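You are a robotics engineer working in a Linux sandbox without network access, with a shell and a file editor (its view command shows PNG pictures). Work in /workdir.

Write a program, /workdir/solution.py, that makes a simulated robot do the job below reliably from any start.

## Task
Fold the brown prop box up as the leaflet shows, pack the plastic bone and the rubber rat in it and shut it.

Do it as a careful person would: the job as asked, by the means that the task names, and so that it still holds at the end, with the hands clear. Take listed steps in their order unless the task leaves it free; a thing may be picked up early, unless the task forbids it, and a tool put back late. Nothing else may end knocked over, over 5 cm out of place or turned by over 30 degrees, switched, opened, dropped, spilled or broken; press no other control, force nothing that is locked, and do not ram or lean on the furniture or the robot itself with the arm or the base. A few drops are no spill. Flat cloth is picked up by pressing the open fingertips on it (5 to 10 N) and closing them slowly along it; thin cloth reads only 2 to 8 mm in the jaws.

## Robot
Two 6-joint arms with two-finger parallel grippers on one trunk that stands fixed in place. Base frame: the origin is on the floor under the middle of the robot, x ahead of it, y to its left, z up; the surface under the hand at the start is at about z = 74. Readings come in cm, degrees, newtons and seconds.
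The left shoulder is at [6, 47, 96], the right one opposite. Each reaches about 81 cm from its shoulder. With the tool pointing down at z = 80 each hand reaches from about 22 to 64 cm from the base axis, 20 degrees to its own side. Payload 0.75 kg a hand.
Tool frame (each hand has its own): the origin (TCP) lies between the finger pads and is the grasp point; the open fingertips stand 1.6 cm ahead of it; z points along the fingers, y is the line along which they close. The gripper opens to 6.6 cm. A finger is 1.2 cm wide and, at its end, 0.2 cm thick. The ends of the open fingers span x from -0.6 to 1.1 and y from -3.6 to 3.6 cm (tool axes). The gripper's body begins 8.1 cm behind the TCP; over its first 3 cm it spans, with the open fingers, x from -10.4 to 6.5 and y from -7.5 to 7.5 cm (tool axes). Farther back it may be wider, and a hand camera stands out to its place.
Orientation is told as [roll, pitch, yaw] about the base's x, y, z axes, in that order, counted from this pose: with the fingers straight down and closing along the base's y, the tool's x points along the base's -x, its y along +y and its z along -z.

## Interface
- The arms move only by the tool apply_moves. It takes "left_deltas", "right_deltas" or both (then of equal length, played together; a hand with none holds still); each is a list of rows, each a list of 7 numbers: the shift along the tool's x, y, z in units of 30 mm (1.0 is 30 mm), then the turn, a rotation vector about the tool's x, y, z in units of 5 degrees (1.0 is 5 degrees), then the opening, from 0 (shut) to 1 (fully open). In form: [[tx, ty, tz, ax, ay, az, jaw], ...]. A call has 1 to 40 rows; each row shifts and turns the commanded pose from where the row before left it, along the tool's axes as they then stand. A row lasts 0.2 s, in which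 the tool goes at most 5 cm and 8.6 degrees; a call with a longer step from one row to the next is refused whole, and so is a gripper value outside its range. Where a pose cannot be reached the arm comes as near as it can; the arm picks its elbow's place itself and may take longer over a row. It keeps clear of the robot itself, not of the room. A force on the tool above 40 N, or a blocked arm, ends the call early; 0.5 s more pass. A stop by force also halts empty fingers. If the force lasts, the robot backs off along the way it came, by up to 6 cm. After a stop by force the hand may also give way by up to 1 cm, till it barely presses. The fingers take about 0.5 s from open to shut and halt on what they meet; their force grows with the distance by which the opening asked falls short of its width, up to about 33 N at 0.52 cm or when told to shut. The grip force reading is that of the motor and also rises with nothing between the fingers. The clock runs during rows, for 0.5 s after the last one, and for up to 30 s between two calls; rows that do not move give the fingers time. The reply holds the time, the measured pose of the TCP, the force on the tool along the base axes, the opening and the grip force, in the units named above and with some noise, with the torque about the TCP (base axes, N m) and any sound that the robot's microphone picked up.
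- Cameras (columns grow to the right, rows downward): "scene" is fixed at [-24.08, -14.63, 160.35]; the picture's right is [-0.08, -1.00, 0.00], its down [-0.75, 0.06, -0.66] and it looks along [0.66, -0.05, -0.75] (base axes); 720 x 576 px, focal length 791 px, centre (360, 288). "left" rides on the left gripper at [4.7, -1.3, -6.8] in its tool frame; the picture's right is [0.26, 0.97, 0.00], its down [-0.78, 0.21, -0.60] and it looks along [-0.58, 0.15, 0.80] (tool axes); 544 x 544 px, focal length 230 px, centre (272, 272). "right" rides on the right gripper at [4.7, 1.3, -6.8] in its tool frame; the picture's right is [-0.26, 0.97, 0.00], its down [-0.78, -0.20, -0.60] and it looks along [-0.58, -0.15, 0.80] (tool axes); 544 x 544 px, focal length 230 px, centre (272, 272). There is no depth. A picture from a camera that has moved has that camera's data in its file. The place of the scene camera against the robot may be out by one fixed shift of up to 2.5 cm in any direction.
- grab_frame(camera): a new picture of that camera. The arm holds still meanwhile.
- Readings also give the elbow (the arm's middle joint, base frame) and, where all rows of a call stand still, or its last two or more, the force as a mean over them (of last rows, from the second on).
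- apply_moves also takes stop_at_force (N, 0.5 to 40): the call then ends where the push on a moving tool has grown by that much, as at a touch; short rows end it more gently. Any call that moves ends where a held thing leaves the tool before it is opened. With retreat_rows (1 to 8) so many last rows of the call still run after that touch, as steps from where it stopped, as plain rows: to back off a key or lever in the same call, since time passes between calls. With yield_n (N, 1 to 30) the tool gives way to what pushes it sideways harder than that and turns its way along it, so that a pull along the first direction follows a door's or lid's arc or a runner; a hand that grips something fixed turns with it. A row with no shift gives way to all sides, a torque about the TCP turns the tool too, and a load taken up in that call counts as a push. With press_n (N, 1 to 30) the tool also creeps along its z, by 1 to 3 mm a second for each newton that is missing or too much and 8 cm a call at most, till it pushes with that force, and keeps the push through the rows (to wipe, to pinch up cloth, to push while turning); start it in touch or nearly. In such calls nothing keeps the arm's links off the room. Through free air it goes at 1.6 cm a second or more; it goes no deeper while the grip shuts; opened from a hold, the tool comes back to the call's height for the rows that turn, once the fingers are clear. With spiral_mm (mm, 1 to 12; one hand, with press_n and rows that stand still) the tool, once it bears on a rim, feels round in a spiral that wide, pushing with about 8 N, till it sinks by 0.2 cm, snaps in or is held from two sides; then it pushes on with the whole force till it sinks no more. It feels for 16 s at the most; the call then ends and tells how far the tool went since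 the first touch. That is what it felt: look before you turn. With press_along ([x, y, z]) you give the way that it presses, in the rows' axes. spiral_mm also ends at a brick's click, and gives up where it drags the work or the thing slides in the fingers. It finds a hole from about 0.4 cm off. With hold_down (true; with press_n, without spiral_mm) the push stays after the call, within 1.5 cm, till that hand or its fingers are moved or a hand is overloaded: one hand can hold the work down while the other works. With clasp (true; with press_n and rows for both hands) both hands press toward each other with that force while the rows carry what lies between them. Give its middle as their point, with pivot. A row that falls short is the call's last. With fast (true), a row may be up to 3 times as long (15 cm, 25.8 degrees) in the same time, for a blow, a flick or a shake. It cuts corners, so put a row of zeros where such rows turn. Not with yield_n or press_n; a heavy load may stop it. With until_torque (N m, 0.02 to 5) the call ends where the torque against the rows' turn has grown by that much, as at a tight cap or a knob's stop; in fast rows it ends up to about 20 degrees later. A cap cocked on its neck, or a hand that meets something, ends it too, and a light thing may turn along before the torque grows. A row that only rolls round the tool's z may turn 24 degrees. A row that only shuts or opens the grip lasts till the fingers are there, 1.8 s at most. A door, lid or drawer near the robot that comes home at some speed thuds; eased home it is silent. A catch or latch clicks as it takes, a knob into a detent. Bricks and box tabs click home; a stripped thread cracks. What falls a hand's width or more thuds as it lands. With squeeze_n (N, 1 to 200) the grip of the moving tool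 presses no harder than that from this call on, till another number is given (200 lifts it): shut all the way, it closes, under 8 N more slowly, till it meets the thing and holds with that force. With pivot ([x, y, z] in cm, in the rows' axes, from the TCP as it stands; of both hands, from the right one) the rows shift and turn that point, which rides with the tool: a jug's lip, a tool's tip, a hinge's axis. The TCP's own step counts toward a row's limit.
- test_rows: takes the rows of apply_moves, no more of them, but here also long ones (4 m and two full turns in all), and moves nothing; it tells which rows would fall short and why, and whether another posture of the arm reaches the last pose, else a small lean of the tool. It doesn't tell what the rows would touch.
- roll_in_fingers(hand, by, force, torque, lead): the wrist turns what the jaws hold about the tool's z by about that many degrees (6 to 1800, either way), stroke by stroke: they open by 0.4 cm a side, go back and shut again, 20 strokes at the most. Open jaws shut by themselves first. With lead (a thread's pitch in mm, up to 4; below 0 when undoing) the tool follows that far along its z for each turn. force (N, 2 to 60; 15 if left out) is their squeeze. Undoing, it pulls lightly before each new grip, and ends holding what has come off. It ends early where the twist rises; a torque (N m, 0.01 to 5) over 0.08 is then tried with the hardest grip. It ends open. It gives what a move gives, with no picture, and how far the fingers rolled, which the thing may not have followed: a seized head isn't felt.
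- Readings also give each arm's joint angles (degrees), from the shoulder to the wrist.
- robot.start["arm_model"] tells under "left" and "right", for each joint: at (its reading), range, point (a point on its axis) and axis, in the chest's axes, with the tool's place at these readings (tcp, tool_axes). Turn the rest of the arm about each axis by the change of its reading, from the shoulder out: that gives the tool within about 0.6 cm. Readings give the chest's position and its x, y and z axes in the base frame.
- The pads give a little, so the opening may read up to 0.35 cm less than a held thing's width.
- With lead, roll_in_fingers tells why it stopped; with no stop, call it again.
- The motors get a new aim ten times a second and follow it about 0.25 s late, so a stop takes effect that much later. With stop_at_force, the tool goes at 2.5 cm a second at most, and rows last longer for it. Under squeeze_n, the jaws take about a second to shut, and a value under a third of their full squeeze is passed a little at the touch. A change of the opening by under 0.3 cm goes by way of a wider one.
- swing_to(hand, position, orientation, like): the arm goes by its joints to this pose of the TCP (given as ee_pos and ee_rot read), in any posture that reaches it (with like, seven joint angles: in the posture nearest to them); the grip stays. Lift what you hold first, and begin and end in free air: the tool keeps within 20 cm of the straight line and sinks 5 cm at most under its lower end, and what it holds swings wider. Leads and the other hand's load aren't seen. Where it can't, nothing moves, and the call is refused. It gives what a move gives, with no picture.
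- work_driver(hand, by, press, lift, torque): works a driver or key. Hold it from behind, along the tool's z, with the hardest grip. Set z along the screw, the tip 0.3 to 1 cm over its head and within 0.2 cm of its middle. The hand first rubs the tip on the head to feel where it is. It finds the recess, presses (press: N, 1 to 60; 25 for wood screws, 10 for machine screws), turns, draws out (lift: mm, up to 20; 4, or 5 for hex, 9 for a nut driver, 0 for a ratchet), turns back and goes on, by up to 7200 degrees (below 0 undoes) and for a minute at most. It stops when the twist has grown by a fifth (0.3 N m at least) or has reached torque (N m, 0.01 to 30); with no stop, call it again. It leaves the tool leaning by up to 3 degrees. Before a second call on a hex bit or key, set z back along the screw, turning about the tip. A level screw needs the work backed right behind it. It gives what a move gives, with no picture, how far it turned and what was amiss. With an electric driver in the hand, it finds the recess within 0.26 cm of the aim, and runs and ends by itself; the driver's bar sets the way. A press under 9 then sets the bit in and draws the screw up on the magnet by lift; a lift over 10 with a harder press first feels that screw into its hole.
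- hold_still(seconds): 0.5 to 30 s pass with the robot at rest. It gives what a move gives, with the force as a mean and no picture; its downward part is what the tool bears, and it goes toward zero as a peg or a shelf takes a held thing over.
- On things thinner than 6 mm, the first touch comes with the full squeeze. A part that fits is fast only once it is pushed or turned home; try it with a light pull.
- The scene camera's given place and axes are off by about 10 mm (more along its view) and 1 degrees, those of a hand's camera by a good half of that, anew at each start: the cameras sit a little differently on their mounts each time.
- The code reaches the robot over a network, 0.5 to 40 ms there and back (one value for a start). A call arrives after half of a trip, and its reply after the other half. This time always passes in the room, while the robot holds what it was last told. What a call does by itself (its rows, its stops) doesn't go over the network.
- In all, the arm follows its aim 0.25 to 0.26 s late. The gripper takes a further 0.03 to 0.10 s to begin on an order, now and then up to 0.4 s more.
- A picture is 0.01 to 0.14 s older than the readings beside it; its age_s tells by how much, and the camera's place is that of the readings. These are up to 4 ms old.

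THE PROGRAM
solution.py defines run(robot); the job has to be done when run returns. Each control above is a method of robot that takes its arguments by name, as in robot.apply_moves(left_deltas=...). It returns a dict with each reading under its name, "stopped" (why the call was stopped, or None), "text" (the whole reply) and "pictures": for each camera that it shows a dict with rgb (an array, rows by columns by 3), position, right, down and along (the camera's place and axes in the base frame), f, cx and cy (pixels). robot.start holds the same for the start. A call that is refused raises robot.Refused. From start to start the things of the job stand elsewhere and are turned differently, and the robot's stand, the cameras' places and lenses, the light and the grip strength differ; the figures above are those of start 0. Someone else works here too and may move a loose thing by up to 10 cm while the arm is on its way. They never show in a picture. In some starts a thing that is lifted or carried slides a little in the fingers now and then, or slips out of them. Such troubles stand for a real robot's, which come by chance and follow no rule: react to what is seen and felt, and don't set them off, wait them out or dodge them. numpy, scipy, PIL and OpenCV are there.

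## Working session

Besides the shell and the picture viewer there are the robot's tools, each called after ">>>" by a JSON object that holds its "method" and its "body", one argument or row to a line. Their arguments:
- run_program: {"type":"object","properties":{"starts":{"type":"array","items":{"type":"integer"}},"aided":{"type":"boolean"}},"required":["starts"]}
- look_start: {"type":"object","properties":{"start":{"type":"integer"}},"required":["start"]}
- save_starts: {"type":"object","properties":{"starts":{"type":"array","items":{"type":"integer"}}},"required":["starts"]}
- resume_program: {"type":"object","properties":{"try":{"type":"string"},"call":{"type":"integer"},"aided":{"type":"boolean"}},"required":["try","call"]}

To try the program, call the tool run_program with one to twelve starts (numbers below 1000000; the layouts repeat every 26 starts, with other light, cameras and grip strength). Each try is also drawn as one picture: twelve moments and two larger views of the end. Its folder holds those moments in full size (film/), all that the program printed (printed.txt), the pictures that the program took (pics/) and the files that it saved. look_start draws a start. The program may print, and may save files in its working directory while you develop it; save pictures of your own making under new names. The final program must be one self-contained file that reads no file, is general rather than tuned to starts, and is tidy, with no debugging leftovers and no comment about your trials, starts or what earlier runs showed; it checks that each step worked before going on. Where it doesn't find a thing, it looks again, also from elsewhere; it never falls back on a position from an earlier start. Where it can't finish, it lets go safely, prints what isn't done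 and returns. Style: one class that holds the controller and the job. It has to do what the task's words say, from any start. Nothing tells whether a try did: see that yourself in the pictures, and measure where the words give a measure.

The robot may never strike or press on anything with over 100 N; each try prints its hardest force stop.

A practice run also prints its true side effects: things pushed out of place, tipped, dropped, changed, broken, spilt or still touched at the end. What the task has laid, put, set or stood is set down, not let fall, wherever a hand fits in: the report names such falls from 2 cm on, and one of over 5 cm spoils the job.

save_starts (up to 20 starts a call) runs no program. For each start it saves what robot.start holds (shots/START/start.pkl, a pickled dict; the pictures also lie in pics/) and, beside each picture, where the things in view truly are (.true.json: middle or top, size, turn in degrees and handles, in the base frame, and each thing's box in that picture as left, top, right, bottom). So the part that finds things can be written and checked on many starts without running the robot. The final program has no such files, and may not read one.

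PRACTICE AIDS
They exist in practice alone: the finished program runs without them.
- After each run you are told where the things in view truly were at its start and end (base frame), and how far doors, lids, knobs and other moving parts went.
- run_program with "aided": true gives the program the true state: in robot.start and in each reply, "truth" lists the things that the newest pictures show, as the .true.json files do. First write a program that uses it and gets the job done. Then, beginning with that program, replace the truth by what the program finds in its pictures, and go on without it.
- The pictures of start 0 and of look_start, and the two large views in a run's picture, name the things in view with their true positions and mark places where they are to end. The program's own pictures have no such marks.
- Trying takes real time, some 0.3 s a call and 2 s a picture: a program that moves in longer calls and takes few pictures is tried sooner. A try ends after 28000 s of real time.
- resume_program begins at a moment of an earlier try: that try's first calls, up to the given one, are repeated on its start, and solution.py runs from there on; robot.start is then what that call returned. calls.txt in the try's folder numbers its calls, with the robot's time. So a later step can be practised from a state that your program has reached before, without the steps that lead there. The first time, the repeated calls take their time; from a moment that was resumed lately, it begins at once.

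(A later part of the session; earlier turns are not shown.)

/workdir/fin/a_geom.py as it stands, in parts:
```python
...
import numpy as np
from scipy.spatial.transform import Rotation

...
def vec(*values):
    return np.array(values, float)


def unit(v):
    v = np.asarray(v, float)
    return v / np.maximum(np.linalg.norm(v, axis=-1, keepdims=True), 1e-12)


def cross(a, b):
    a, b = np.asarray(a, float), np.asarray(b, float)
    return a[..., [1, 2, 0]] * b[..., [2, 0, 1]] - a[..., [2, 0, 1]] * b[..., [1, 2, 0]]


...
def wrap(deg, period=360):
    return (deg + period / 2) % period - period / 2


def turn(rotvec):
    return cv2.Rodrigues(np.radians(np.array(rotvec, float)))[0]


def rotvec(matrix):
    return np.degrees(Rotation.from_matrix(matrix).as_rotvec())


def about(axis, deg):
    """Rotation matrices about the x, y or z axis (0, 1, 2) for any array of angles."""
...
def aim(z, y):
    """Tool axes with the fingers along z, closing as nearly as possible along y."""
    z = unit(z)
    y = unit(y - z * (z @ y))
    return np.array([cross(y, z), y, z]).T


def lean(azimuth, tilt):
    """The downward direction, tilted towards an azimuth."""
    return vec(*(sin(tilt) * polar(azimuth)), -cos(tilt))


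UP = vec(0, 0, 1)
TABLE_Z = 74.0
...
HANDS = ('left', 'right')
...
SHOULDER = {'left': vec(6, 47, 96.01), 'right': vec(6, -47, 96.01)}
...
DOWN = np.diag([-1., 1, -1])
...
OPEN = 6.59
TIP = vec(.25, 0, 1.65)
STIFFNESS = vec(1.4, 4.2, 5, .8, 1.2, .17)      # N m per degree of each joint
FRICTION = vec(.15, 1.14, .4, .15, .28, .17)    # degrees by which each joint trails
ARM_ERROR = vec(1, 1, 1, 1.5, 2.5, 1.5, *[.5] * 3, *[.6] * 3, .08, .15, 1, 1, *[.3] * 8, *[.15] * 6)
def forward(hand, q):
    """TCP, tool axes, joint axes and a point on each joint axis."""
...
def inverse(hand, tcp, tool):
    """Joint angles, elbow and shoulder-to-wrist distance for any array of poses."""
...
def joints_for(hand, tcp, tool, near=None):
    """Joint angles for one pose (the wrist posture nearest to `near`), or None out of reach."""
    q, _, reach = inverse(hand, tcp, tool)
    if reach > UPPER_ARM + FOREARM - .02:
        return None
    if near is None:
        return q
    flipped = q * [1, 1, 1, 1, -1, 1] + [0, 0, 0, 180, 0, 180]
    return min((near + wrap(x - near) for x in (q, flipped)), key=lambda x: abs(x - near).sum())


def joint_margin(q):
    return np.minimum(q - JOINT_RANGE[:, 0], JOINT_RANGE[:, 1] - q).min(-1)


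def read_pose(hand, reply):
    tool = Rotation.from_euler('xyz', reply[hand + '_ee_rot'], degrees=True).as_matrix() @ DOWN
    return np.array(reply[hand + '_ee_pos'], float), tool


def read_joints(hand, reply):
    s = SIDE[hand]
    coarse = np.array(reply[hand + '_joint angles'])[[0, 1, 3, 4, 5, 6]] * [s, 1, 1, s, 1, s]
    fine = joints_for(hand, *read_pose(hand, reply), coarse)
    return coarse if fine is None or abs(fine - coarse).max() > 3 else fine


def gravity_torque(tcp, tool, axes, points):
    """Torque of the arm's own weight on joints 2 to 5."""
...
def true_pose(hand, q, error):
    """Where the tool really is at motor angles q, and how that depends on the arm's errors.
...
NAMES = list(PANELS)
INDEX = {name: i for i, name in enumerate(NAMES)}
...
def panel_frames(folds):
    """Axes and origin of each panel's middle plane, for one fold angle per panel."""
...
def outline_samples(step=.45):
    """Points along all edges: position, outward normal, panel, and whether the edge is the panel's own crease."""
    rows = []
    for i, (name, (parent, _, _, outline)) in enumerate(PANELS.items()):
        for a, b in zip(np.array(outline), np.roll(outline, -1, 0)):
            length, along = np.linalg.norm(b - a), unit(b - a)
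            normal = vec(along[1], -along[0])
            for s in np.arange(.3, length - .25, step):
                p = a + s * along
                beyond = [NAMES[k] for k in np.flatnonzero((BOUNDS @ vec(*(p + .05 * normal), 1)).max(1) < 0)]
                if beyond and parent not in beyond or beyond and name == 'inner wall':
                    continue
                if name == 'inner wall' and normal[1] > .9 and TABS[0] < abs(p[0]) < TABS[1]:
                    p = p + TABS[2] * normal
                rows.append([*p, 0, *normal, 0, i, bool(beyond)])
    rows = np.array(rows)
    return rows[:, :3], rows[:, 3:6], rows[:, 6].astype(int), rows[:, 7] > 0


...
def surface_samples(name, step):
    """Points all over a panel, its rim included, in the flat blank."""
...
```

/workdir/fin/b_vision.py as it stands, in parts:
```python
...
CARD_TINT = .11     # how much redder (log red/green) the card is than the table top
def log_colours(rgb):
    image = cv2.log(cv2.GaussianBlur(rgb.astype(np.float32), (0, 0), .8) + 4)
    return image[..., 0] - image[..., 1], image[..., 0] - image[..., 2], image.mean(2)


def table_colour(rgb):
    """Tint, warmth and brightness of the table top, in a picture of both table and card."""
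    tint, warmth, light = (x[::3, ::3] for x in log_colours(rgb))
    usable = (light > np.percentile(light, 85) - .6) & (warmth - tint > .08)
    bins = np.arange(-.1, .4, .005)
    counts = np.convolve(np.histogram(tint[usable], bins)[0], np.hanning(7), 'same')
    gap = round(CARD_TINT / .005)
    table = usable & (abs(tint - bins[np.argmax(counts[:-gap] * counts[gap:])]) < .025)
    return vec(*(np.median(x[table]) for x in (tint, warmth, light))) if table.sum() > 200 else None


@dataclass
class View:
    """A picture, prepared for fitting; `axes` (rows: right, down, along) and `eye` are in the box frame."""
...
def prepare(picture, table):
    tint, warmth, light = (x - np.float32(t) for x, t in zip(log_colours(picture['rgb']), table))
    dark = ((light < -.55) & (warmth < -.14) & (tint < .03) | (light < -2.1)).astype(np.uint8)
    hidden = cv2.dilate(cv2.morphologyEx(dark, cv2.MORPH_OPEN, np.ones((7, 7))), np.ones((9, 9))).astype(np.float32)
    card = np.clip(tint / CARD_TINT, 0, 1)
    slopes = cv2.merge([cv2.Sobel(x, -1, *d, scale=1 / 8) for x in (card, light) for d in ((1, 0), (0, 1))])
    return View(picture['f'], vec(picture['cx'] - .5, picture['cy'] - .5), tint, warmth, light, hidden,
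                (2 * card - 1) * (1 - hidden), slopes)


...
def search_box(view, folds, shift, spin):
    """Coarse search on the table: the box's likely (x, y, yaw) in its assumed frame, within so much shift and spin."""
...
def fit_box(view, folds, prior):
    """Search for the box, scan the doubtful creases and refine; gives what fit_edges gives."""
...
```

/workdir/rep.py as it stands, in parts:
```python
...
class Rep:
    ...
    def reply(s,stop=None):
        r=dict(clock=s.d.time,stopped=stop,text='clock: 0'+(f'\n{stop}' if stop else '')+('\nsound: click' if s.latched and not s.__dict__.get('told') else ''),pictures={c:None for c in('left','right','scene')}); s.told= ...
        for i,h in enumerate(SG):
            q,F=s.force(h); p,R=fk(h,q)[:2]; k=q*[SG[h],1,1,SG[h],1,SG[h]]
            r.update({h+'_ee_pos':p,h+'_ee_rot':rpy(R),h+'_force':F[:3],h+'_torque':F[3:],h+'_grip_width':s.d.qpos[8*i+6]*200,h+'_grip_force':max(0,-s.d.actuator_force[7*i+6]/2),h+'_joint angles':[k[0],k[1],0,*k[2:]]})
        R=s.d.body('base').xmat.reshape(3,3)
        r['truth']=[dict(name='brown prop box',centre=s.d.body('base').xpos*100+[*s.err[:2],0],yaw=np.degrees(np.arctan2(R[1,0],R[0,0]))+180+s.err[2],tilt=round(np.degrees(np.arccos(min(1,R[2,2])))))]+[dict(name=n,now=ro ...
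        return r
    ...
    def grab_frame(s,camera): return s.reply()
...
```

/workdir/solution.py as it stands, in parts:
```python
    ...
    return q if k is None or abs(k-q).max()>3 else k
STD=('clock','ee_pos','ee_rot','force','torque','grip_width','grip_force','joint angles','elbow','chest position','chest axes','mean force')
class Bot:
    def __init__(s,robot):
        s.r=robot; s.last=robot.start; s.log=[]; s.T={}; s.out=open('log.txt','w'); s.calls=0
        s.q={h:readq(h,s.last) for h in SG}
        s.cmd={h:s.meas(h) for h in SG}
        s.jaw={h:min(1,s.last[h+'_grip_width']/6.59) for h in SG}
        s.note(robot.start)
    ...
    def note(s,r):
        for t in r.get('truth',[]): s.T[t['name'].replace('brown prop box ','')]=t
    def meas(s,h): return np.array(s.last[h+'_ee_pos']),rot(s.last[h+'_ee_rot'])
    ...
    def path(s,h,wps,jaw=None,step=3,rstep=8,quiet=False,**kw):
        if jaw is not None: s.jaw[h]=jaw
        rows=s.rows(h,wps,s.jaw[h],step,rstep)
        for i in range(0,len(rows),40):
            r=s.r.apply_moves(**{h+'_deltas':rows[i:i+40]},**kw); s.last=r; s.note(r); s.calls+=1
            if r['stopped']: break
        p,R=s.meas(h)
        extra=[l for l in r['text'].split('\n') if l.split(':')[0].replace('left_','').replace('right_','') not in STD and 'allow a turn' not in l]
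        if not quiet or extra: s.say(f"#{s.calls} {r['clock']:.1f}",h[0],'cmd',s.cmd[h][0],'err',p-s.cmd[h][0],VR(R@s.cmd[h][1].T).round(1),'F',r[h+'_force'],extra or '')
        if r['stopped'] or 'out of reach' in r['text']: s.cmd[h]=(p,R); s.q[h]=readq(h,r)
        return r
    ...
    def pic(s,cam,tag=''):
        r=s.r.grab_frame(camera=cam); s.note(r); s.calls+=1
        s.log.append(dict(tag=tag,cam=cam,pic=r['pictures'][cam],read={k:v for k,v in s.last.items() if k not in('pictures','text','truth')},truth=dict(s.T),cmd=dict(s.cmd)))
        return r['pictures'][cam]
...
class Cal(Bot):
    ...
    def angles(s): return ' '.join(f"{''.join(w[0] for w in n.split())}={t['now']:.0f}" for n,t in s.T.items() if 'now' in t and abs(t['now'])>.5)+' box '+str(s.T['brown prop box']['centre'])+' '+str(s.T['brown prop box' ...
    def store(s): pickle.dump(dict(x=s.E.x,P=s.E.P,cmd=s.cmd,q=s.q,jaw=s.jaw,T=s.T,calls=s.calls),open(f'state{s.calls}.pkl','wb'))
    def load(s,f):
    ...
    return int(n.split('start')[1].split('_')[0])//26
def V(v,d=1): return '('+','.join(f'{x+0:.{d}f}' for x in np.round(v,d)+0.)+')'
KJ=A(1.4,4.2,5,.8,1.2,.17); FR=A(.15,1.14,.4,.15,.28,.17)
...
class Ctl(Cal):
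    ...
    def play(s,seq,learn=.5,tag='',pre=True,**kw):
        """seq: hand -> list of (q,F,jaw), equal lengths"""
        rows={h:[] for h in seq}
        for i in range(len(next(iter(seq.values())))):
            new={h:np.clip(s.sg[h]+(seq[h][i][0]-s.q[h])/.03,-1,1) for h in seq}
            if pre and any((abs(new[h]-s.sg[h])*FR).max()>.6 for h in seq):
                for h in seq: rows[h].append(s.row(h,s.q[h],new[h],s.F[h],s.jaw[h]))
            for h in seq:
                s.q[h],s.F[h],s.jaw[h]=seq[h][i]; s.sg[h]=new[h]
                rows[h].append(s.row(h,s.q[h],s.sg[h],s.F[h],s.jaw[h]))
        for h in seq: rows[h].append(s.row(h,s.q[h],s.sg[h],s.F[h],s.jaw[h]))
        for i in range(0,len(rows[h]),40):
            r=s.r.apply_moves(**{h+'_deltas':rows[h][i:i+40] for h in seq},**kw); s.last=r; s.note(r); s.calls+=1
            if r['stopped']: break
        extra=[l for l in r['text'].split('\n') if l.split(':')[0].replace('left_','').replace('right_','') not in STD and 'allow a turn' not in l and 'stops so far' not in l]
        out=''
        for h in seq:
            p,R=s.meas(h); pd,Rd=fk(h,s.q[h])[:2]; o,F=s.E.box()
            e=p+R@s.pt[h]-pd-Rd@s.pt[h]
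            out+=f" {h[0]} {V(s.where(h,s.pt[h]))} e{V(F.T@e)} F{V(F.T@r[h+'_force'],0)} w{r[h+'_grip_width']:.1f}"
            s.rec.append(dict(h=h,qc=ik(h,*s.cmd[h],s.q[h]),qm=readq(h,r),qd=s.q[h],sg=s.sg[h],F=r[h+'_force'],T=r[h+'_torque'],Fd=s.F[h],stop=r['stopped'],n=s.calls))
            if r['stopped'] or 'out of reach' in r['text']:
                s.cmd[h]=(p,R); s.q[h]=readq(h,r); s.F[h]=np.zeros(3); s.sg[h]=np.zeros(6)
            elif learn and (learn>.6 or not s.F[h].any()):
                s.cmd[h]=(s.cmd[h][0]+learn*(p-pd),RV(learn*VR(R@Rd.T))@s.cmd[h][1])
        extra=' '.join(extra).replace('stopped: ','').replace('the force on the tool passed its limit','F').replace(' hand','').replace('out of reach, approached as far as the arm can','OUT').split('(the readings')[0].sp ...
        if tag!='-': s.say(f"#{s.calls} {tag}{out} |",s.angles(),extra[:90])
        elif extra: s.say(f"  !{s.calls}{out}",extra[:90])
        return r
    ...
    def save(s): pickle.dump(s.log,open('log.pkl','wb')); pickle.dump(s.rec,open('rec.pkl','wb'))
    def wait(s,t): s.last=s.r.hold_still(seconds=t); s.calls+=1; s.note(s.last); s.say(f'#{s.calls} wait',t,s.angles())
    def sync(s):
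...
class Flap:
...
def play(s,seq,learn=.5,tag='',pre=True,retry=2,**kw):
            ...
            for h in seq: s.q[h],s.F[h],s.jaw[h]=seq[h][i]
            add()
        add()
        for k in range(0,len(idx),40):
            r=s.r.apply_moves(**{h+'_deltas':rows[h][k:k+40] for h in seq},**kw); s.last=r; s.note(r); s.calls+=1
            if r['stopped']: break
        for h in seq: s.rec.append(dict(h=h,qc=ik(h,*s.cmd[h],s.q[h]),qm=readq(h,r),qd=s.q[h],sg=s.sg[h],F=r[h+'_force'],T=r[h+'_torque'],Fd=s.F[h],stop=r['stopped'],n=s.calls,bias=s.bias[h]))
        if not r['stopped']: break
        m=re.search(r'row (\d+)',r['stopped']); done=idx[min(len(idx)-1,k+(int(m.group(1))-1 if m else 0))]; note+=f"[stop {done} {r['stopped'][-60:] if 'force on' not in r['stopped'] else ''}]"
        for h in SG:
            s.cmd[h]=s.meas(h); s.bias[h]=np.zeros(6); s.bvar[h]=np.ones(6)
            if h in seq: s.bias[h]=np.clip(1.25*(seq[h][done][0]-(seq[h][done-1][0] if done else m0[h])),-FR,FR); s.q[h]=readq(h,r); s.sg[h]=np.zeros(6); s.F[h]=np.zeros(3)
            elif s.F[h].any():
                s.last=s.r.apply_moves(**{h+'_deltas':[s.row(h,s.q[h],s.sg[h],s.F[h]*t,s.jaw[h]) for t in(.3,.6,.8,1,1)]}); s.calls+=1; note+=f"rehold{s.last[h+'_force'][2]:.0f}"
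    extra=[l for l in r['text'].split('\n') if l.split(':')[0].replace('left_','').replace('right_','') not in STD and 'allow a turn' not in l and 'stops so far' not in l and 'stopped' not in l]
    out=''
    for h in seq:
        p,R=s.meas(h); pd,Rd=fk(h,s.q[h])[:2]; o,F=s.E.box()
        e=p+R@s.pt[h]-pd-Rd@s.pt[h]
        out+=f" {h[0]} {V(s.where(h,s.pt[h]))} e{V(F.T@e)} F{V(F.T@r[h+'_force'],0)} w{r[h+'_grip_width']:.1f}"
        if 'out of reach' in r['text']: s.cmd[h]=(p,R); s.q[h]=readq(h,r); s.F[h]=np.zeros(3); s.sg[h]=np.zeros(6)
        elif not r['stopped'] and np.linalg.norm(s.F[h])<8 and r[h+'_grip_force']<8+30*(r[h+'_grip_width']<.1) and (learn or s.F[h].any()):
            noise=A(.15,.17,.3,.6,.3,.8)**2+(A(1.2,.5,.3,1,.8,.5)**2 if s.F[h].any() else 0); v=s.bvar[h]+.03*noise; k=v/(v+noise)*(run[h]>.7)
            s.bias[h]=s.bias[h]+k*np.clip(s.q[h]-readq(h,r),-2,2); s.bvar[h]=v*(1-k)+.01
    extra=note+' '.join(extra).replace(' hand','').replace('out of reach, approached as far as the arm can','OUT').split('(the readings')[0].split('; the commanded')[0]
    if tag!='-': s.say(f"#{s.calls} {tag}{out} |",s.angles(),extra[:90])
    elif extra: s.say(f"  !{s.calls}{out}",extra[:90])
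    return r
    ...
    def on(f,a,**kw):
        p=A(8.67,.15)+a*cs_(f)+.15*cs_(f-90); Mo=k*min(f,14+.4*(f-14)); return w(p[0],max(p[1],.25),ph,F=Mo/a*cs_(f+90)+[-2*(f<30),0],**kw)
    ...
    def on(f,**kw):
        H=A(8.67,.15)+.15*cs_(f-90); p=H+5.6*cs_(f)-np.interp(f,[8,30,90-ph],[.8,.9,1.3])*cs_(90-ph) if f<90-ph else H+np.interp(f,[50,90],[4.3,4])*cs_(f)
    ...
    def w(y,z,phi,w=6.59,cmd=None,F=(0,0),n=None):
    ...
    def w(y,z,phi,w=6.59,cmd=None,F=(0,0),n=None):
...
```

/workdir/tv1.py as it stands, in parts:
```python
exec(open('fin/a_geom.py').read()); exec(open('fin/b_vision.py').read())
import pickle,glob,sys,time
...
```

View /workdir/v/a.png

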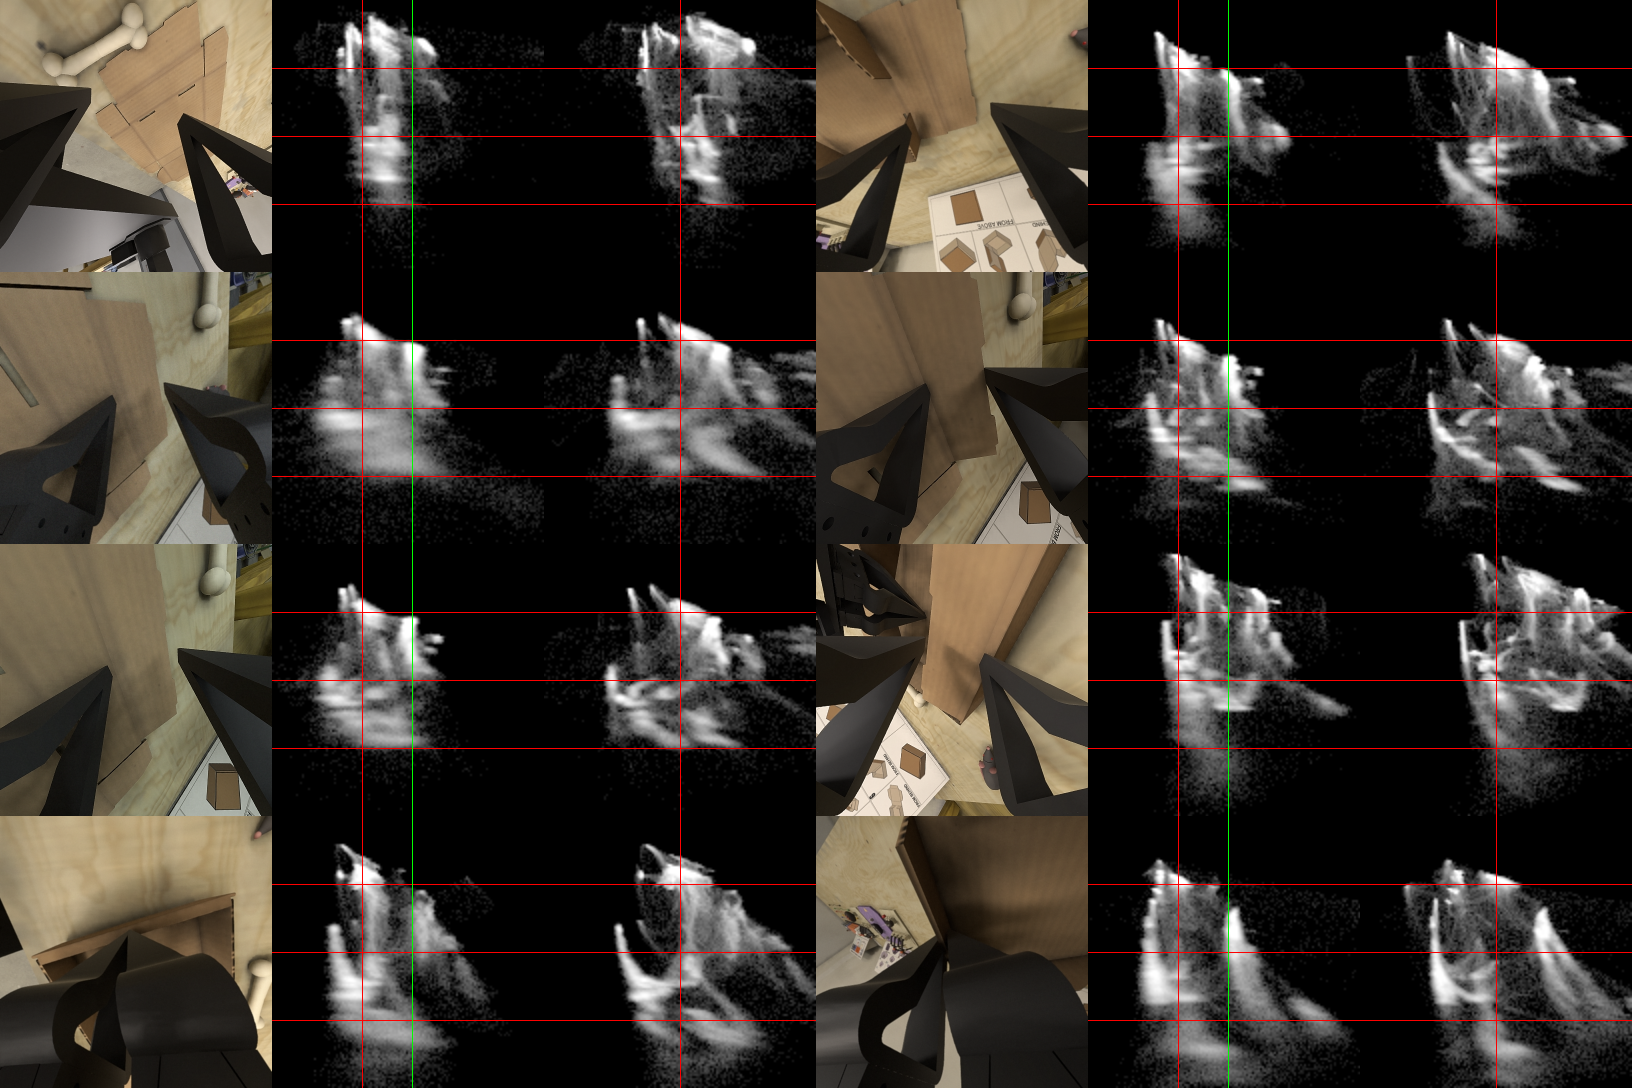

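```bash
cd /workdir; python3 - <<'EOF'
s=open('fin/b_vision.py').read()
a=s.index('def table_colour'); b=s.index('@dataclass\nclass View')
s=s[:a]+'''def table_colour(rgb, where):
    """Tint, warmth and brightness of the table top, from pixels that show both table and card."""
    tint, warmth, light = (x[where] for x in log_colours(rgb))
    usable = (light > np.percentile(light, 85) - .5) & (warmth - tint > .1)
    bins = np.arange(-.1, .4, .005)
    counts = np.convolve(np.histogram(tint[usable], bins)[0], np.hanning(7), 'same')
    gap = round(CARD_TINT / .005)
    table = usable & (abs(tint - bins[np.argmax(counts[:-gap] * counts[gap:])]) < .025)
    return vec(*(np.median(x[table]) for x in (tint, warmth, light))) if table.sum() > 500 else None


'''+s[b:]
s=s.replace('''    dark = ((light < -.55) & (warmth < -.14) & (tint < .03) | (light < -2.1)).astype(np.uint8)
    hidden = cv2.dilate(cv2.morphologyEx(dark, cv2.MORPH_OPEN, np.ones((7, 7))), np.ones((9, 9))).astype(np.float32)
    card = np.clip(tint / CARD_TINT, 0, 1)
''','''    grey = cv2.blur(tint, (3, 3)) < .07 - .1 * (light + .7)
    dark = ((light < -.65) & grey | (light < -1.9)).astype(np.uint8)
    hidden = cv2.dilate(cv2.morphologyEx(dark, cv2.MORPH_OPEN, np.ones((5, 5))), np.ones((9, 9))).astype(np.float32)
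    card = np.clip((tint + .05 * np.clip(light, -.3, .6)) / (CARD_TINT - .01), 0, 1)
''')
open('fin/b_vision.py','w').write(s)
EOF
cat > fin/d_ways.py <<'EOF'


# ---------------------------------------------------------------- poses of the hand

@dataclass
class Way:
    """A place `p` for the tool's point `tip` and tool axes `R`, with the jaw opening (cm) and the push wanted there."""
    p: np.ndarray
    R: np.ndarray
    jaw: float = OPEN
    push: tuple = (0, 0, 0)
    rows: int = 1
    tip: tuple = tuple(TIP)

    @property
    def tcp(self):
        return self.p - self.R @ self.tip

    def shifted(self, offset, **changes):
        return replace(self, p=self.p + offset, **changes)

    def raised(self, height, **changes):
        return self.shifted(height * UP, **{'push': (0, 0, 0), 'rows': 1, **changes})

    def carried(self, origin, frame):
        return replace(self, p=origin + frame @ self.p, R=frame @ self.R, push=frame @ self.push)


# Balls (x, y, z, radius in tool axes) round the gripper's rail, motor, cameras and wrist, and round one finger
GRIPPER = np.array([(0, y, -9.8, 2.2) for y in (-5.8, -3, 0, 3, 5.8)]
                   + [(-9, 0, -13, 3.3), (-4.5, 0, -13, 2.5), (4.9, 0, -8.4, 2.1), (0, 0, -14, 3.8), (0, 0, -20, 4.5)])
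FINGER = np.array([(.25, .2, 1.1, .6), (.25, .5, -1.3, 1.3), (.25, .9, -4.8, 2.2)])
GRIPPER_CORNERS = np.array([(x, s * y, z) for x, y, z in ((-10.4, 2.5, -10.2), (6.5, 2, -7), (2, 7.5, -8.1), (-2, 7.5, -8.1))
                            for s in (1, -1)])


def hand_balls(tcp, tool, jaw):
    """Centres and radii of the balls round a hand, for any array of poses."""
    finger = FINGER + [0, jaw / 2, 0, 0]
    balls = np.vstack([GRIPPER, finger, finger * [1, -1, 1, 1]])
    return tcp[..., None, :] + balls[:, :3] @ np.swapaxes(tool, -1, -2), balls[:, 3]


def gap_between(ways, others):
    """The least distance between two hands, each in any of its poses."""
    (a, a_radii), (b, b_radii) = ((np.vstack(x), np.hstack(r)) for x, r in
                                  (zip(*(hand_balls(w.tcp, w.R, w.jaw) for w in group)) for group in (ways, others)))
    return (np.linalg.norm(a[:, None] - b, axis=-1) - a_radii[:, None] - b_radii).min()


def box_frame(pose):
    """Origin and axes of the box for any array of (x, y, yaw)."""
    return pose * [1, 1, 0] + TABLE_Z * UP, about(2, pose[..., 2])
EOF
cat > fin/f_core.py <<'EOF'


# ---------------------------------------------------------------- the controller and the job

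class Stuck(Exception):
    """The job cannot go on."""


@dataclass
class Arm:
    q: np.ndarray               # the joint angles wanted
    sent: tuple                 # the pose last commanded
    jaw: float
    tip: tuple
    push: np.ndarray            # the force wanted, in base axes
    direction: np.ndarray       # the way each joint last went, which sets its friction
    bias: np.ndarray            # the learnt rest of each joint's lag
    bias_variance: np.ndarray


# The estimate: errors of both arms and of the scene camera, the box's x, y, yaw, and all fold angles
STATE = {'left': slice(0, 30), 'right': slice(30, 60), 'scene': slice(60, 66), 'box': slice(66, 69), 'folds': slice(69, 84)}
PARKED = {'left': (vec(21, 25, 103), about(2, -90) @ DOWN), 'right': (vec(29, -45, 104), DOWN)}


class BoxJob:
    def __init__(self, robot):
        self.robot, self.reply = robot, robot.start
        self.arms = {h: Arm(read_joints(h, self.reply), read_pose(h, self.reply), self.reply[h + '_grip_width'], tuple(TIP),
                            np.zeros(3), np.zeros(6), np.zeros(6), np.ones(6)) for h in HANDS}
        self.state = np.zeros(84)
        self.state[STATE['box']] = 42, -12, 0
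        self.doubt = np.diag(np.r_[ARM_ERROR, ARM_ERROR, [1.6] * 3, [.9] * 3, 12, 12, 25, [.2] * len(NAMES)] ** 2)
        self.colours = {}       # the table's colour as each camera sees it
        self.room = None        # distance to whatever may stand in an arm's way, over the floor plan
        self.table = None       # distance to the edge of the free table top
        self.items = {}         # (x, y, yaw) of the things still on the table
        self.heard = ''

    # ------------------------------------------------------------ driving the soft arms

    def call(self, control, **arguments):
        self.reply = getattr(self.robot, control)(**arguments)
        self.heard += ' '.join(line for line in self.reply['text'].split('\n') if line.startswith('heard'))
        return self.reply

    def wait(self, seconds):
        self.call('hold_still', seconds=seconds)

    def width(self, hand):
        return self.reply[hand + '_grip_width']

    def next_row(self, hand, share=1.):
        """A row to the aim at which the arm, with its sag and friction, rests where wanted and pushes as wanted."""
        arm = self.arms[hand]
        tcp, tool, axes, points = forward(hand, arm.q)
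        load = gravity_torque(tcp, tool, axes, points)[0] - 6.5
        trail, push = arm.direction * (FRICTION + [0, .1 * load, 0, 0, 0, 0]), share * arm.push
        if push.any():      # friction reads as force too: keep the two together under the robot's force stop
            friction = np.linalg.lstsq(np.hstack([cross(axes, tcp - points) / 100, axes]), trail * STIFFNESS, rcond=None)[0][:3]
            shares = np.arange(1, .6, -.04)
            felt = np.linalg.norm(friction + shares[:, None] * push, axis=1)
            push = push * shares[np.argmax(felt < max(43, felt.min() + 1.5))]
        strain = cross(axes, tcp + tool @ arm.tip - points) / 100 @ push / STIFFNESS
        tcp, tool = forward(hand, arm.q + trail + strain + arm.bias - [0, .39 + .22 * load, .05, 0, 0, 0])[:2]
        position, frame = arm.sent
        shift, spin = frame.T @ (tcp - position), rotvec(frame.T @ tool)
        scale = 1 / max(1, np.linalg.norm(shift) / 4.8, np.linalg.norm(spin) / 8.4)
        arm.sent = position + frame @ shift * scale, frame @ turn(spin * scale)
        return [float(x) for x in (*(shift * scale / 3), *(spin * scale / 5), np.clip(arm.jaw / OPEN, 0, 1))]

    def play(self, hand, steps, learn=True, retries=2, smooth=False, **options):
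        """Go through steps of (joint angles, push, jaw); after a stop, go on from there.  True if all were done."""
        arm, done = self.arms[hand], 0
        for _ in range(retries + 1):
            start = read_joints(hand, self.reply)
            at, run, rows, owner = arm.q if np.linalg.norm(arm.push) > 5 else start, np.zeros(6), [], []
            for i in range(done, len(steps)):
                change = steps[i][0] - at
                going = (change * arm.direction > 0) | (abs(change) > .12)
                direction = np.where(going, np.sign(change), arm.direction)
                run, at = (direction == arm.direction) * run + going * abs(change), np.where(going, steps[i][0], at)
                reverses, arm.direction = (abs(direction - arm.direction) * FRICTION).max() > .9, direction
                if reverses and not smooth:
                    rows.append(self.next_row(hand))
                arm.q, arm.push, arm.jaw = steps[i]
                rows.append(self.next_row(hand))
                owner += [i] * (len(rows) - len(owner))
            rows.append(self.next_row(hand))
            for first in range(0, len(rows), 40):
                stopped = self.call('apply_moves', **{hand + '_deltas': rows[first:first + 40]}, **options)['stopped']
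                if stopped:
                    break
            if not stopped:
                break
            row = re.search(r'row (\d+)', stopped)
            done = owner[min(len(owner) - 1, first + (int(row.group(1)) - 1 if row else 0))]
            self.resume(hand, steps[done][0] - (steps[done - 1][0] if done else start))
        else:
            return False
        lag = arm.q - read_joints(hand, self.reply)
        if 'out of reach' in self.reply['text']:
            self.resume(hand, np.zeros(6))
            return abs(lag).max() < 3
        gripping = self.reply[hand + '_grip_force'] > 8 and self.width(hand) > .1
        if np.linalg.norm(arm.push) < 8 and not gripping and (learn or arm.push.any()):
            noise = vec(.15, .17, .3, .6, .3, .8) ** 2 + arm.push.any() * vec(1.2, .5, .3, 1, .8, .5) ** 2
            variance = arm.bias_variance + .03 * noise
            gain = variance / (variance + noise) * (run > .7)
            arm.bias, arm.bias_variance = arm.bias + gain * np.clip(lag, -2, 2), variance * (1 - gain) + .01
        return True

    def resume(self, hand, heading):
        """A stop leaves both arms aimed where they stand: take that up, and press again with a hand that holds."""
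        for h, arm in self.arms.items():
            arm.sent, arm.bias, arm.bias_variance = read_pose(h, self.reply), np.zeros(6), np.ones(6)
        arm = self.arms[hand]
        arm.q, arm.push, arm.direction = read_joints(hand, self.reply), np.zeros(3), np.zeros(6)
        arm.bias = np.clip(1.25 * heading, -FRICTION, FRICTION)
        for h in HANDS:
            if self.arms[h].push.any():
                self.call('apply_moves', **{h + '_deltas': [self.next_row(h, share) for share in (.3, .6, .8, 1, 1)]})

    def solve(self, hand, way, near=None):
        """Motor angles that truly bring the tool to a pose given in the box frame, or None."""
        goal = way.carried(*self.frame())
        tcp, tool = goal.tcp, goal.R
        for _ in range(2):
            q = joints_for(hand, tcp, tool, near)
            if q is None:
                return None
            real_tcp, real_tool, _ = true_pose(hand, q, self.state[STATE[hand]])
            tcp, tool = tcp + goal.tcp - real_tcp, goal.R @ real_tool.T @ tool
        q = joints_for(hand, tcp, tool, near)
        return None if q is None or joint_margin(q) < 1 else q

    def in_box(self, way):
        origin, frame = self.frame()
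        return way.carried(-frame.T @ origin, frame.T)

    def here(self, hand, measured=False):
        """The hand's pose in the box frame: as wanted, or as read."""
        arm = self.arms[hand]
        tcp, tool, _ = true_pose(hand, read_joints(hand, self.reply) if measured else arm.q, self.state[STATE[hand]])
        return self.in_box(Way(tcp + tool @ arm.tip, tool, arm.jaw, arm.push, tip=arm.tip))

    def move(self, hand, *ways, step=2, **options):
        """Go in straight lines through poses given in the box frame."""
        arm, frame, steps = self.arms[hand], self.frame()[1], []
        arm.tip = ways[0].tip
        last, q = self.here(hand), arm.q
        for way in ways:
            spin, more = rotvec(way.R @ last.R.T), np.subtract(way.push, last.push)
            count = int(np.ceil(max(way.rows, np.linalg.norm(way.p - last.p) / step, np.linalg.norm(spin) / 5,
                                    np.linalg.norm(more) / 4) - 1e-3))
            for t in np.arange(1, count + 1) / count:
                q = self.solve(hand, replace(way, p=last.p + t * (way.p - last.p), R=turn(t * spin) @ last.R), q)
                if q is None:
                    raise Stuck(f'the {hand} hand cannot reach its work')
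                steps.append((q, (frame @ (last.push + t * more)).round(6), last.jaw + t * (way.jaw - last.jaw)))
            last = way
        return self.play(hand, steps, **options)

    # ------------------------------------------------------------ free air

    def arm_margin(self, hand, tcp, tool, jaw=OPEN, reach=57):
        """How far (cm, roughly) any array of poses in the base frame is from the arm's limits and from obstacles."""
        q, elbow, stretch = inverse(hand, tcp, tool)
        corners = tcp[..., None, :] + GRIPPER_CORNERS @ np.swapaxes(tool, -1, -2)
        trunk = np.maximum(corners[..., 0] - 19, corners[..., 2] - 86).min(-1)
        margins = [joint_margin(q) / 4 - 1, (q[..., 4] - 12) / 4, reach - stretch, trunk, (corners[..., 2].min(-1) - TABLE_Z) * 3]
        if self.room is not None:
            balls, radii = hand_balls(tcp, tool, jaw)
            forearm = elbow[..., None, :] + (balls[..., len(GRIPPER) - 1, :] - elbow)[..., None, :] * np.arange(4)[:, None] / 4
            margins += [(floor_plan(self.room, balls) - radii).min(-1), floor_plan(self.room, forearm).min(-1) - 4]
        return np.min(margins, 0), q

    def card_points(self):
        """Points all over the box as it now stands, in the base frame."""
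        origin, frame = self.frame()
        return origin + box_points(self.state[STATE['folds']]) @ frame.T

    def air_margin(self, hand, poses, jaw):
        """The margin of poses (TCP, axes) that are to touch nothing: not the box, the things or the other hand."""
        tcp, tool = (np.array(x) for x in zip(*poses))
        balls, radii = hand_balls(tcp, tool, jaw)
        card = self.card_points()
        other = HANDS[hand == 'left']
        other_balls, other_radii = hand_balls(*forward(other, self.arms[other].q)[:2], self.arms[other].jaw)
        margins = [self.arm_margin(hand, tcp, tool, jaw, 60)[0] + 2,
                   (balls[..., 2] - radii).min(-1) - TABLE_Z - 3.5,
                   (np.linalg.norm(balls[:, :, None] - other_balls, axis=-1) - radii[:, None] - other_radii).min((1, 2)) - 2,
                   (cKDTree(card).query(balls)[0] - radii).min(-1) - 1]
        return np.min(margins, 0)

    def swing(self, hand, goal, jaw, **options):
        """Go to joint angles by the route that keeps best clear: direct, higher up, or drawn back."""
        arm = self.arms[hand]

        def detour(q, lift, pull):
            tcp, tool = forward(hand, q)[:2]
            return joints_for(hand, tcp + lift * UP - pull * unit((tcp - SHOULDER[hand]) * [1, 1, 0]), tool, q)

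        def spread(route):
            stops, path = [arm.q, *route, goal], []
            for a, b in zip(stops, stops[1:]):
                (p0, r0), (p1, r1) = forward(hand, a)[:2], forward(hand, b)[:2]
                count = 1 + int(max(abs(b - a).max() / 6, np.linalg.norm(p1 - p0) / 3.5, np.linalg.norm(rotvec(r0.T @ r1)) / 6.5))
                path += [a + (b - a) * t for t in np.arange(1, count + 1) / count]
            return path

        home = joints_for(hand, *PARKED[hand])
        detours = [[]] + [[detour(arm.q, *d), detour(goal, *d)] for d in ((6, 0), (13, 3), (6, 10), (13, 18))]
        detours += [[detour(arm.q, 8, 4), home, detour(goal, 8, 4)], [home]]
        ends = min(1, self.air_margin(hand, [forward(hand, q)[:2] for q in (arm.q, goal)], jaw).min() - .3)
        best = -np.inf, None
        for route in detours:
            if best[0] < ends and all(q is not None for q in route):
                path = spread(route)
                margin = self.air_margin(hand, [forward(hand, q)[:2] for q in path], jaw).min()
                if margin > best[0] + .2:
                    best = margin, path
        return self.play(hand, [(q, np.zeros(3), jaw) for q in best[1]], smooth=True, **options)

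    def travel(self, hand, way, **options):
        goal = self.solve(hand, way)
        if goal is None:
            raise Stuck(f'the {hand} hand cannot reach its work')
        self.arms[hand].tip = way.tip
        return self.swing(hand, goal, way.jaw, **options)

    def park(self, hand):
        goal = joints_for(hand, *PARKED[hand])
        if abs(goal - self.arms[hand].q).max() > 3:
            self.swing(hand, goal, OPEN)

    def draw_back(self, hand):
        """From the start pose: straight back towards the trunk before anything else."""
        tcp, tool = forward(hand, self.arms[hand].q)[:2]
        back = vec(min(tcp[0], PARKED[hand][0][0] + 4), tcp[1], max(tcp[2], 101))
        for position, axes in ((back, tool), (back, PARKED[hand][1])):
            self.move(hand, self.in_box(Way(position, axes, tip=(0, 0, 0))), step=3.5, smooth=True)
        self.park(hand)

    # ------------------------------------------------------------ keeping track of the box

    def frame(self):
        return box_frame(self.state[STATE['box']])

    def angle(self, name):
        return self.state[STATE['folds']][INDEX[name]]

    def spread(self, part):
        return np.sqrt(np.diag(self.doubt)[STATE[part]])

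    def disturbed(self, shift=1.2, spin=3., **_):
        """The box has been touched: it may have slid, and its creases may have crept."""
        folds = self.state[STATE['folds']]
        self.doubt[66:, 66:] += np.diag(np.r_[shift, shift, spin, np.where(folds > 3, 1.2, .15)] ** 2)

    def expect(self, name, angle, spread):
        i = STATE['folds'].start + INDEX[name]
        self.state[i], self.doubt[i], self.doubt[:, i] = angle, 0, 0
        self.doubt[i, i] = spread ** 2

    def shoot(self, camera):
        picture = self.robot.grab_frame(camera=camera)['pictures'][camera]
        return camera, picture, None if camera == 'scene' else read_joints(camera, self.reply)

    def camera(self, name, picture, q):
        """A camera's true axes (rows) and place in the base frame, and how they depend on the estimate."""
        error = self.state[STATE[name]]
        axes, eye = np.array([picture[k] for k in ('right', 'down', 'along')], float).T, np.array(picture['position'], float)
        if name == 'scene':
            axes, eye, jacobian = turn(error[3:]) @ axes, eye + error[:3], np.eye(6)
        else:
            read_tcp, read_tool = forward(name, q)[:2]
            tcp, tool, jacobian = true_pose(name, q, error)
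            axes, eye = tool @ turn(error[9:12]) @ read_tool.T @ axes, tcp + tool @ (read_tool.T @ (eye - read_tcp) + error[6:9])
            jacobian[:3] += np.radians(cross(jacobian[3:].T, eye - tcp).T)
            jacobian[:3, 6:9] = jacobian[3:, 9:12] = tool
        u, _, vt = np.linalg.svd(axes)
        return (u @ vt).T, eye, jacobian

    def view(self, shot):
        """A shot, prepared, with its camera in the base frame but heights counted from the table."""
        name, picture, _ = shot
        axes, eye, _ = self.camera(*shot)
        view = prepare(picture, self.colours.get(name, np.zeros(3)))
        view.axes, view.eye = axes, eye - TABLE_Z * UP
        if name not in self.colours:
            rays = view.rays(np.moveaxis(np.indices(view.tint.shape)[::-1], 0, -1))
            ground = view.eye[:2] - rays[..., :2] * view.eye[2] / np.minimum(rays[..., 2:], -.01)
            where = (ground[..., 0] > 28) & (np.linalg.norm(ground - self.state[STATE['box']][:2] + [0, 6], axis=-1) < 28)
            colour = table_colour(picture['rgb'], where) if where.sum() > 5000 else None
            if colour is None:
                return None
            self.colours[name] = colour
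            return self.view(shot)
        return view

    def update(self, shot):
        """Fit the box to a shot and correct the whole estimate by it.  False if the fit is poor."""
        known, view = shot[0] in self.colours, self.view(shot)
        if view is None:
            return False
        axes, eye, jacobian = self.camera(*shot)
        state, folds = self.state.copy(), self.state[STATE['folds']].copy()

        def from_box():
            origin, frame = box_frame(state[STATE['box']])
            view.axes, view.eye = axes @ frame, frame.T @ (eye - origin)
            return origin, frame

        origin, frame = from_box()
        shift, _, spin = self.spread('box')
        if shift > 3.5:
            found = search_box(view, folds, min(2.5 * shift, 32), min(3 * spin, 72))
            state[STATE['box']] += *(frame[:2, :2] @ found[:2]), found[2]
            origin, frame = from_box()
        link = np.zeros((6 + len(NAMES), len(state)))
        link[:6, STATE[shot[0]]], link[6:, STATE['folds']] = jacobian, np.eye(len(NAMES))
        link[[0, 1, 5], [66, 67, 68]], link[:3, 68] = -1, -np.radians(cross(UP, eye - origin))
        link[:6] = np.kron(np.eye(2), frame.T) @ link[:6]
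        prior = link @ self.doubt @ link.T + np.diag(np.r_[[.05] * 3, [.1] * 3, [.3] * len(NAMES)] ** 2)
        change, left, hits, share = self.fit(view, folds, prior)
        if hits < 40 or share < .65:
            if not known:
                del self.colours[shot[0]]
            return False
        gain = self.doubt @ link.T @ np.linalg.inv(prior)
        self.state, self.doubt = state + gain @ change, self.doubt - gain @ (prior - left) @ gain.T
        self.doubt = (self.doubt + self.doubt.T) / 2
        return True

    fit = staticmethod(fit_box)

    def look(self, camera):
        return self.update(self.shoot(camera))
EOF
sed -i 's/^from scipy.spatial.transform import Rotation/from scipy.spatial import cKDTree\nfrom scipy.spatial.transform import Rotation/' fin/a_geom.py
cat >> fin/a_geom.py <<'EOF'


SURFACE = [surface_samples(name, 1.5) for name in NAMES]


def box_points(folds):
    return np.vstack([points @ axes.T + origin for points, axes, origin in zip(SURFACE, *panel_frames(folds))])
EOF
cat > fin/z_dev.py <<'EOF'


# ================================================================ development only
import pickle, time, os, traceback
cv2.setNumThreads(1)
np.set_printoptions(precision=2, suppress=True, linewidth=200)
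STD=('clock','ee_pos','ee_rot','force','torque','grip_width','grip_force','joint angles','elbow','chest position','chest axes','mean force')
def V(v,d=1): return '('+','.join(f'{x+0:.{d}f}' for x in np.round(v,d)+0.)+')'
def short(n): return ''.join(w[0] for w in n.split())
class Dev(BoxJob):
    def __init__(s,robot):
        super().__init__(robot); s.out=open('log.txt','w'); s.calls=0; s.T={}; s.shots=[]; s.note(robot.start); s.t0=time.time()
    def say(s,*a): print(f'#{s.calls}',*a,file=s.out,flush=True)
    def note(s,r):
        for t in r.get('truth',[]): s.T[t['name'].replace('brown prop box ','')]=t
    def call(s,control,**k):
        r=super().call(control,**k); s.calls+=1; s.note(r)
        extra=[l for l in r['text'].split('\n') if l.split(':')[0].replace('left_','').replace('right_','') not in STD and 'allow a turn' not in l and 'stops so far' not in l]
        extra=' '.join(extra).replace('stopped: ','').replace('the force on the tool passed its limit','F').replace(' hand','').replace('out of reach, approached as far as the arm can','OUT').split('(the readings')[0].split('; the commanded')[0]
        if extra: s.say('  !',extra[:130],*[V(s.here(h,True).p) for h in HANDS if h+'_deltas' in k])
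        return r
    def shoot(s,camera):
        r=s.robot.grab_frame(camera=camera); s.calls+=1; s.note(r); s.seen=[t['name'].replace('brown prop box ','') for t in r.get('truth',[])]
        shot=(camera,r['pictures'][camera],None if camera=='scene' else read_joints(camera,s.reply)); s.shot_no=s.calls
        pic={k:v for k,v in shot[1].items() if k!='rgb'}; pic['rgb']=cv2.imencode('.png',shot[1]['rgb'])[1]
        pickle.dump(dict(shot=(camera,pic,shot[2]),state=s.state.copy(),doubt=s.doubt.astype(np.float64),colours=dict(s.colours),T=dict(s.T),items=dict(s.items)),open(f'shot{s.calls:03d}.pkl','wb'))
        return shot
    def fit(s,view,folds,prior):
        r=fit_box(view,folds,prior); s.last_fit=r; s.scanned=np.flatnonzero(np.diag(prior)[6:]>16); return r
    def errors(s):
        b=s.T.get('brown prop box'); f=s.state[STATE['folds']]; sd=s.spread('folds'); x=s.state[STATE['box']]
        e='' if not b else 'e'+V([*(x[:2]-b['centre'][:2]),wrap(x[2]-b['yaw']-180)])
        tr=lambda n:s.T[n]['now'] if n in s.T else np.nan
        return V(x,0)+e+' '+' '.join(f"{short(n)}={f[i]:.0f}~{sd[i]:.0f}"+(f'/{tr(n):.0f}' if n in s.T else '') for i,n in enumerate(NAMES) if i in s.scanned or abs(f[i]-tr(n))>5)
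    def update(s,shot):
        s.last_fit=(0,0,0,0); s.scanned=[]; ok=super().update(shot)
        s.say('  look',shot[0][0],'ok' if ok else 'BAD',f'{s.last_fit[2]} {s.last_fit[3]:.2f}',s.errors()); return ok
    def store(s):
        pickle.dump({k:v for k,v in s.__dict__.items() if k not in('robot','reply','out','plans')},open(f'state{s.calls}.pkl','wb'))
    def load(s,f): s.__dict__.update(pickle.load(open(f,'rb')))
EOF
cat > fin/x1.py <<'EOF'
def run(robot):
    s=Dev(robot)
    try:
        s.draw_back('right'); s.draw_back('left'); s.look('scene')
        for x,y,tilt,flip in((37,-42,-25,1),(39,-25,0,1),(40,-12,20,1),(40,-4,42,1),(37,-8,32,-1)):
            R=aim(lean(90,tilt),vec(-flip,0,0)); q=joints_for('right',vec(x,y,104),R)
            s.say(q); s.swing('right',q,OPEN); s.look('right')
        s.park('right'); s.store()
    except Exception: s.say(traceback.format_exc())
EOF
cat > b.sh <<'EOF'
#!/bin/sh
cat fin/[a-y]_*.py fin/z_dev.py fin/$1.py > solution.py; python3 -c "import solution"
EOF
chmod +x b.sh; ./b.sh x1; python3 - <<'EOF'
from solution import *
for x,y,tilt,flip in((37,-42,-25,1),(39,-25,0,1),(40,-12,20,1),(40,-4,42,1),(37,-8,32,-1)):
    R=aim(lean(90,tilt),vec(-flip,0,0)); print(inverse('right',vec(x,y,104),R)[::2],R[:,0])
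for h in HANDS: print(inverse(h,*PARKED[h]))
for i in range(26):
    d=pickle.load(open(f'shots/{i}/start.pkl','rb')); o=[]
    for h in HANDS:
        tcp,tool=read_pose(h,d); back=vec(min(tcp[0], PARKED[h][0][0] + 4), tcp[1], max(tcp[2], 101))
        o+=[V(tcp,0)]+[f'{joint_margin(q):.0f}/{q[4]:.0f}/{r:.0f}' for R in(tool,PARKED[h][1]) for q,_,r in[inverse(h,back,R)]]
    print(i,*o)
EOF
```

```text
(array([ 23.44,  -3.63, 101.73, -22.83,  92.22, -65.37]), np.float64(42.68792981222474)) [ 0.   -0.91  0.42]
(array([ 33.69,   7.14,  84.88,   0.  ,  87.98, -56.31]), np.float64(48.52588587547887)) [-0. -1. -0.]
(array([ 39.64,  16.26,  74.44,  15.7 ,  76.73, -52.29]), np.float64(51.627573200817984)) [ 0.   -0.94 -0.34]
(array([ 41.08,  18.76,  78.22,  36.4 ,  58.22, -61.67]), np.float64(50.55309621200674)) [ 0.   -0.74 -0.67]
(array([ 42.51,  12.23,  83.74,  25.85,  63.62, 125.08]), np.float64(48.88595479428424)) [0.   0.85 0.53]
(array([-55.71, -17.26, 113.89,   0.  ,  83.37,  34.29]), array([  4.21,  49.62, 126.44]), np.float64(37.89250057729101))
(array([  4.97, -24.26, 117.8 ,   0.  ,  86.46,   4.97]), array([ -0.83, -47.59, 125.82]), np.float64(36.25964147644044))
0 (35,4,97) 36/90/53 37/89/53 (39,-38,104) 41/85/40 41/85/40
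1 (41,27,103) 42/84/39 42/84/39 (28,-7,95) 37/89/53 38/88/52
2 (37,19,99) 46/80/42 46/80/42 (33,-13,101) 40/86/50 41/85/50
3 (33,26,103) 42/84/39 43/83/39 (34,-8,98) 35/91/54 36/90/54
4 (34,69,100) 46/80/39 35/79/39 (37,-20,103) 39/87/47 40/86/47
5 (32,16,107) 34/92/48 35/91/48 (34,-10,104) 32/94/54 33/93/53
6 (31,72,103) 42/84/42 32/83/41 (38,-18,98) 43/83/47 44/82/47
7 (34,9,102) 39/87/50 40/86/50 (38,-29,99) 46/80/41 47/79/41
8 (29,6,106) 27/99/55 28/98/55 (31,-17,106) 34/92/49 35/91/49
9 (38,18,101) 45/81/43 46/80/43 (28,-8,107) 26/100/55 28/98/54
10 (35,5,100) 37/89/53 38/88/52 (37,-29,98) 46/80/41 47/79/41
11 (41,27,102) 43/83/39 44/82/38 (34,-8,102) 34/92/54 35/91/54
12 (29,30,98) 46/80/36 46/80/36 (35,-1,99) 22/104/59 24/102/59
13 (33,14,101) 44/82/46 44/82/46 (32,-15,104) 36/90/50 37/89/49
14 (34,11,104) 37/89/50 37/89/49 (32,-15,105) 34/92/51 34/92/51
15 (33,12,104) 36/90/49 37/89/49 (32,-16,104) 36/90/50 37/89/49
16 (36,22,107) 34/92/44 35/91/44 (28,-8,106) 28/98/54 29/97/54
17 (39,16,98) 44/82/45 45/81/44 (37,-19,100) 43/83/47 44/82/46
18 (31,16,105) 37/89/46 38/88/46 (37,-19,101) 43/83/47 43/83/46
19 (28,6,107) 25/101/55 26/100/55 (36,-21,99) 44/82/45 45/81/45
20 (41,21,100) 46/80/41 47/79/41 (28,-6,105) 29/97/55 30/96/55
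21 (41,23,98) 46/80/40 47/79/40 (33,-12,102) 37/89/51 38/88/51
22 (33,14,102) 43/83/46 43/83/46 (39,-16,98) 42/84/48 43/83/48
23 (42,45,100) 43/83/32 43/83/31 (32,-14,106) 31/95/52 32/94/52
24 (29,3,106) 23/103/57 25/101/57 (43,-34,99) 46/80/39 47/79/39
25 (32,14,104) 38/88/47 39/87/47 (32,-14,100) 41/85/49 42/84/49
```

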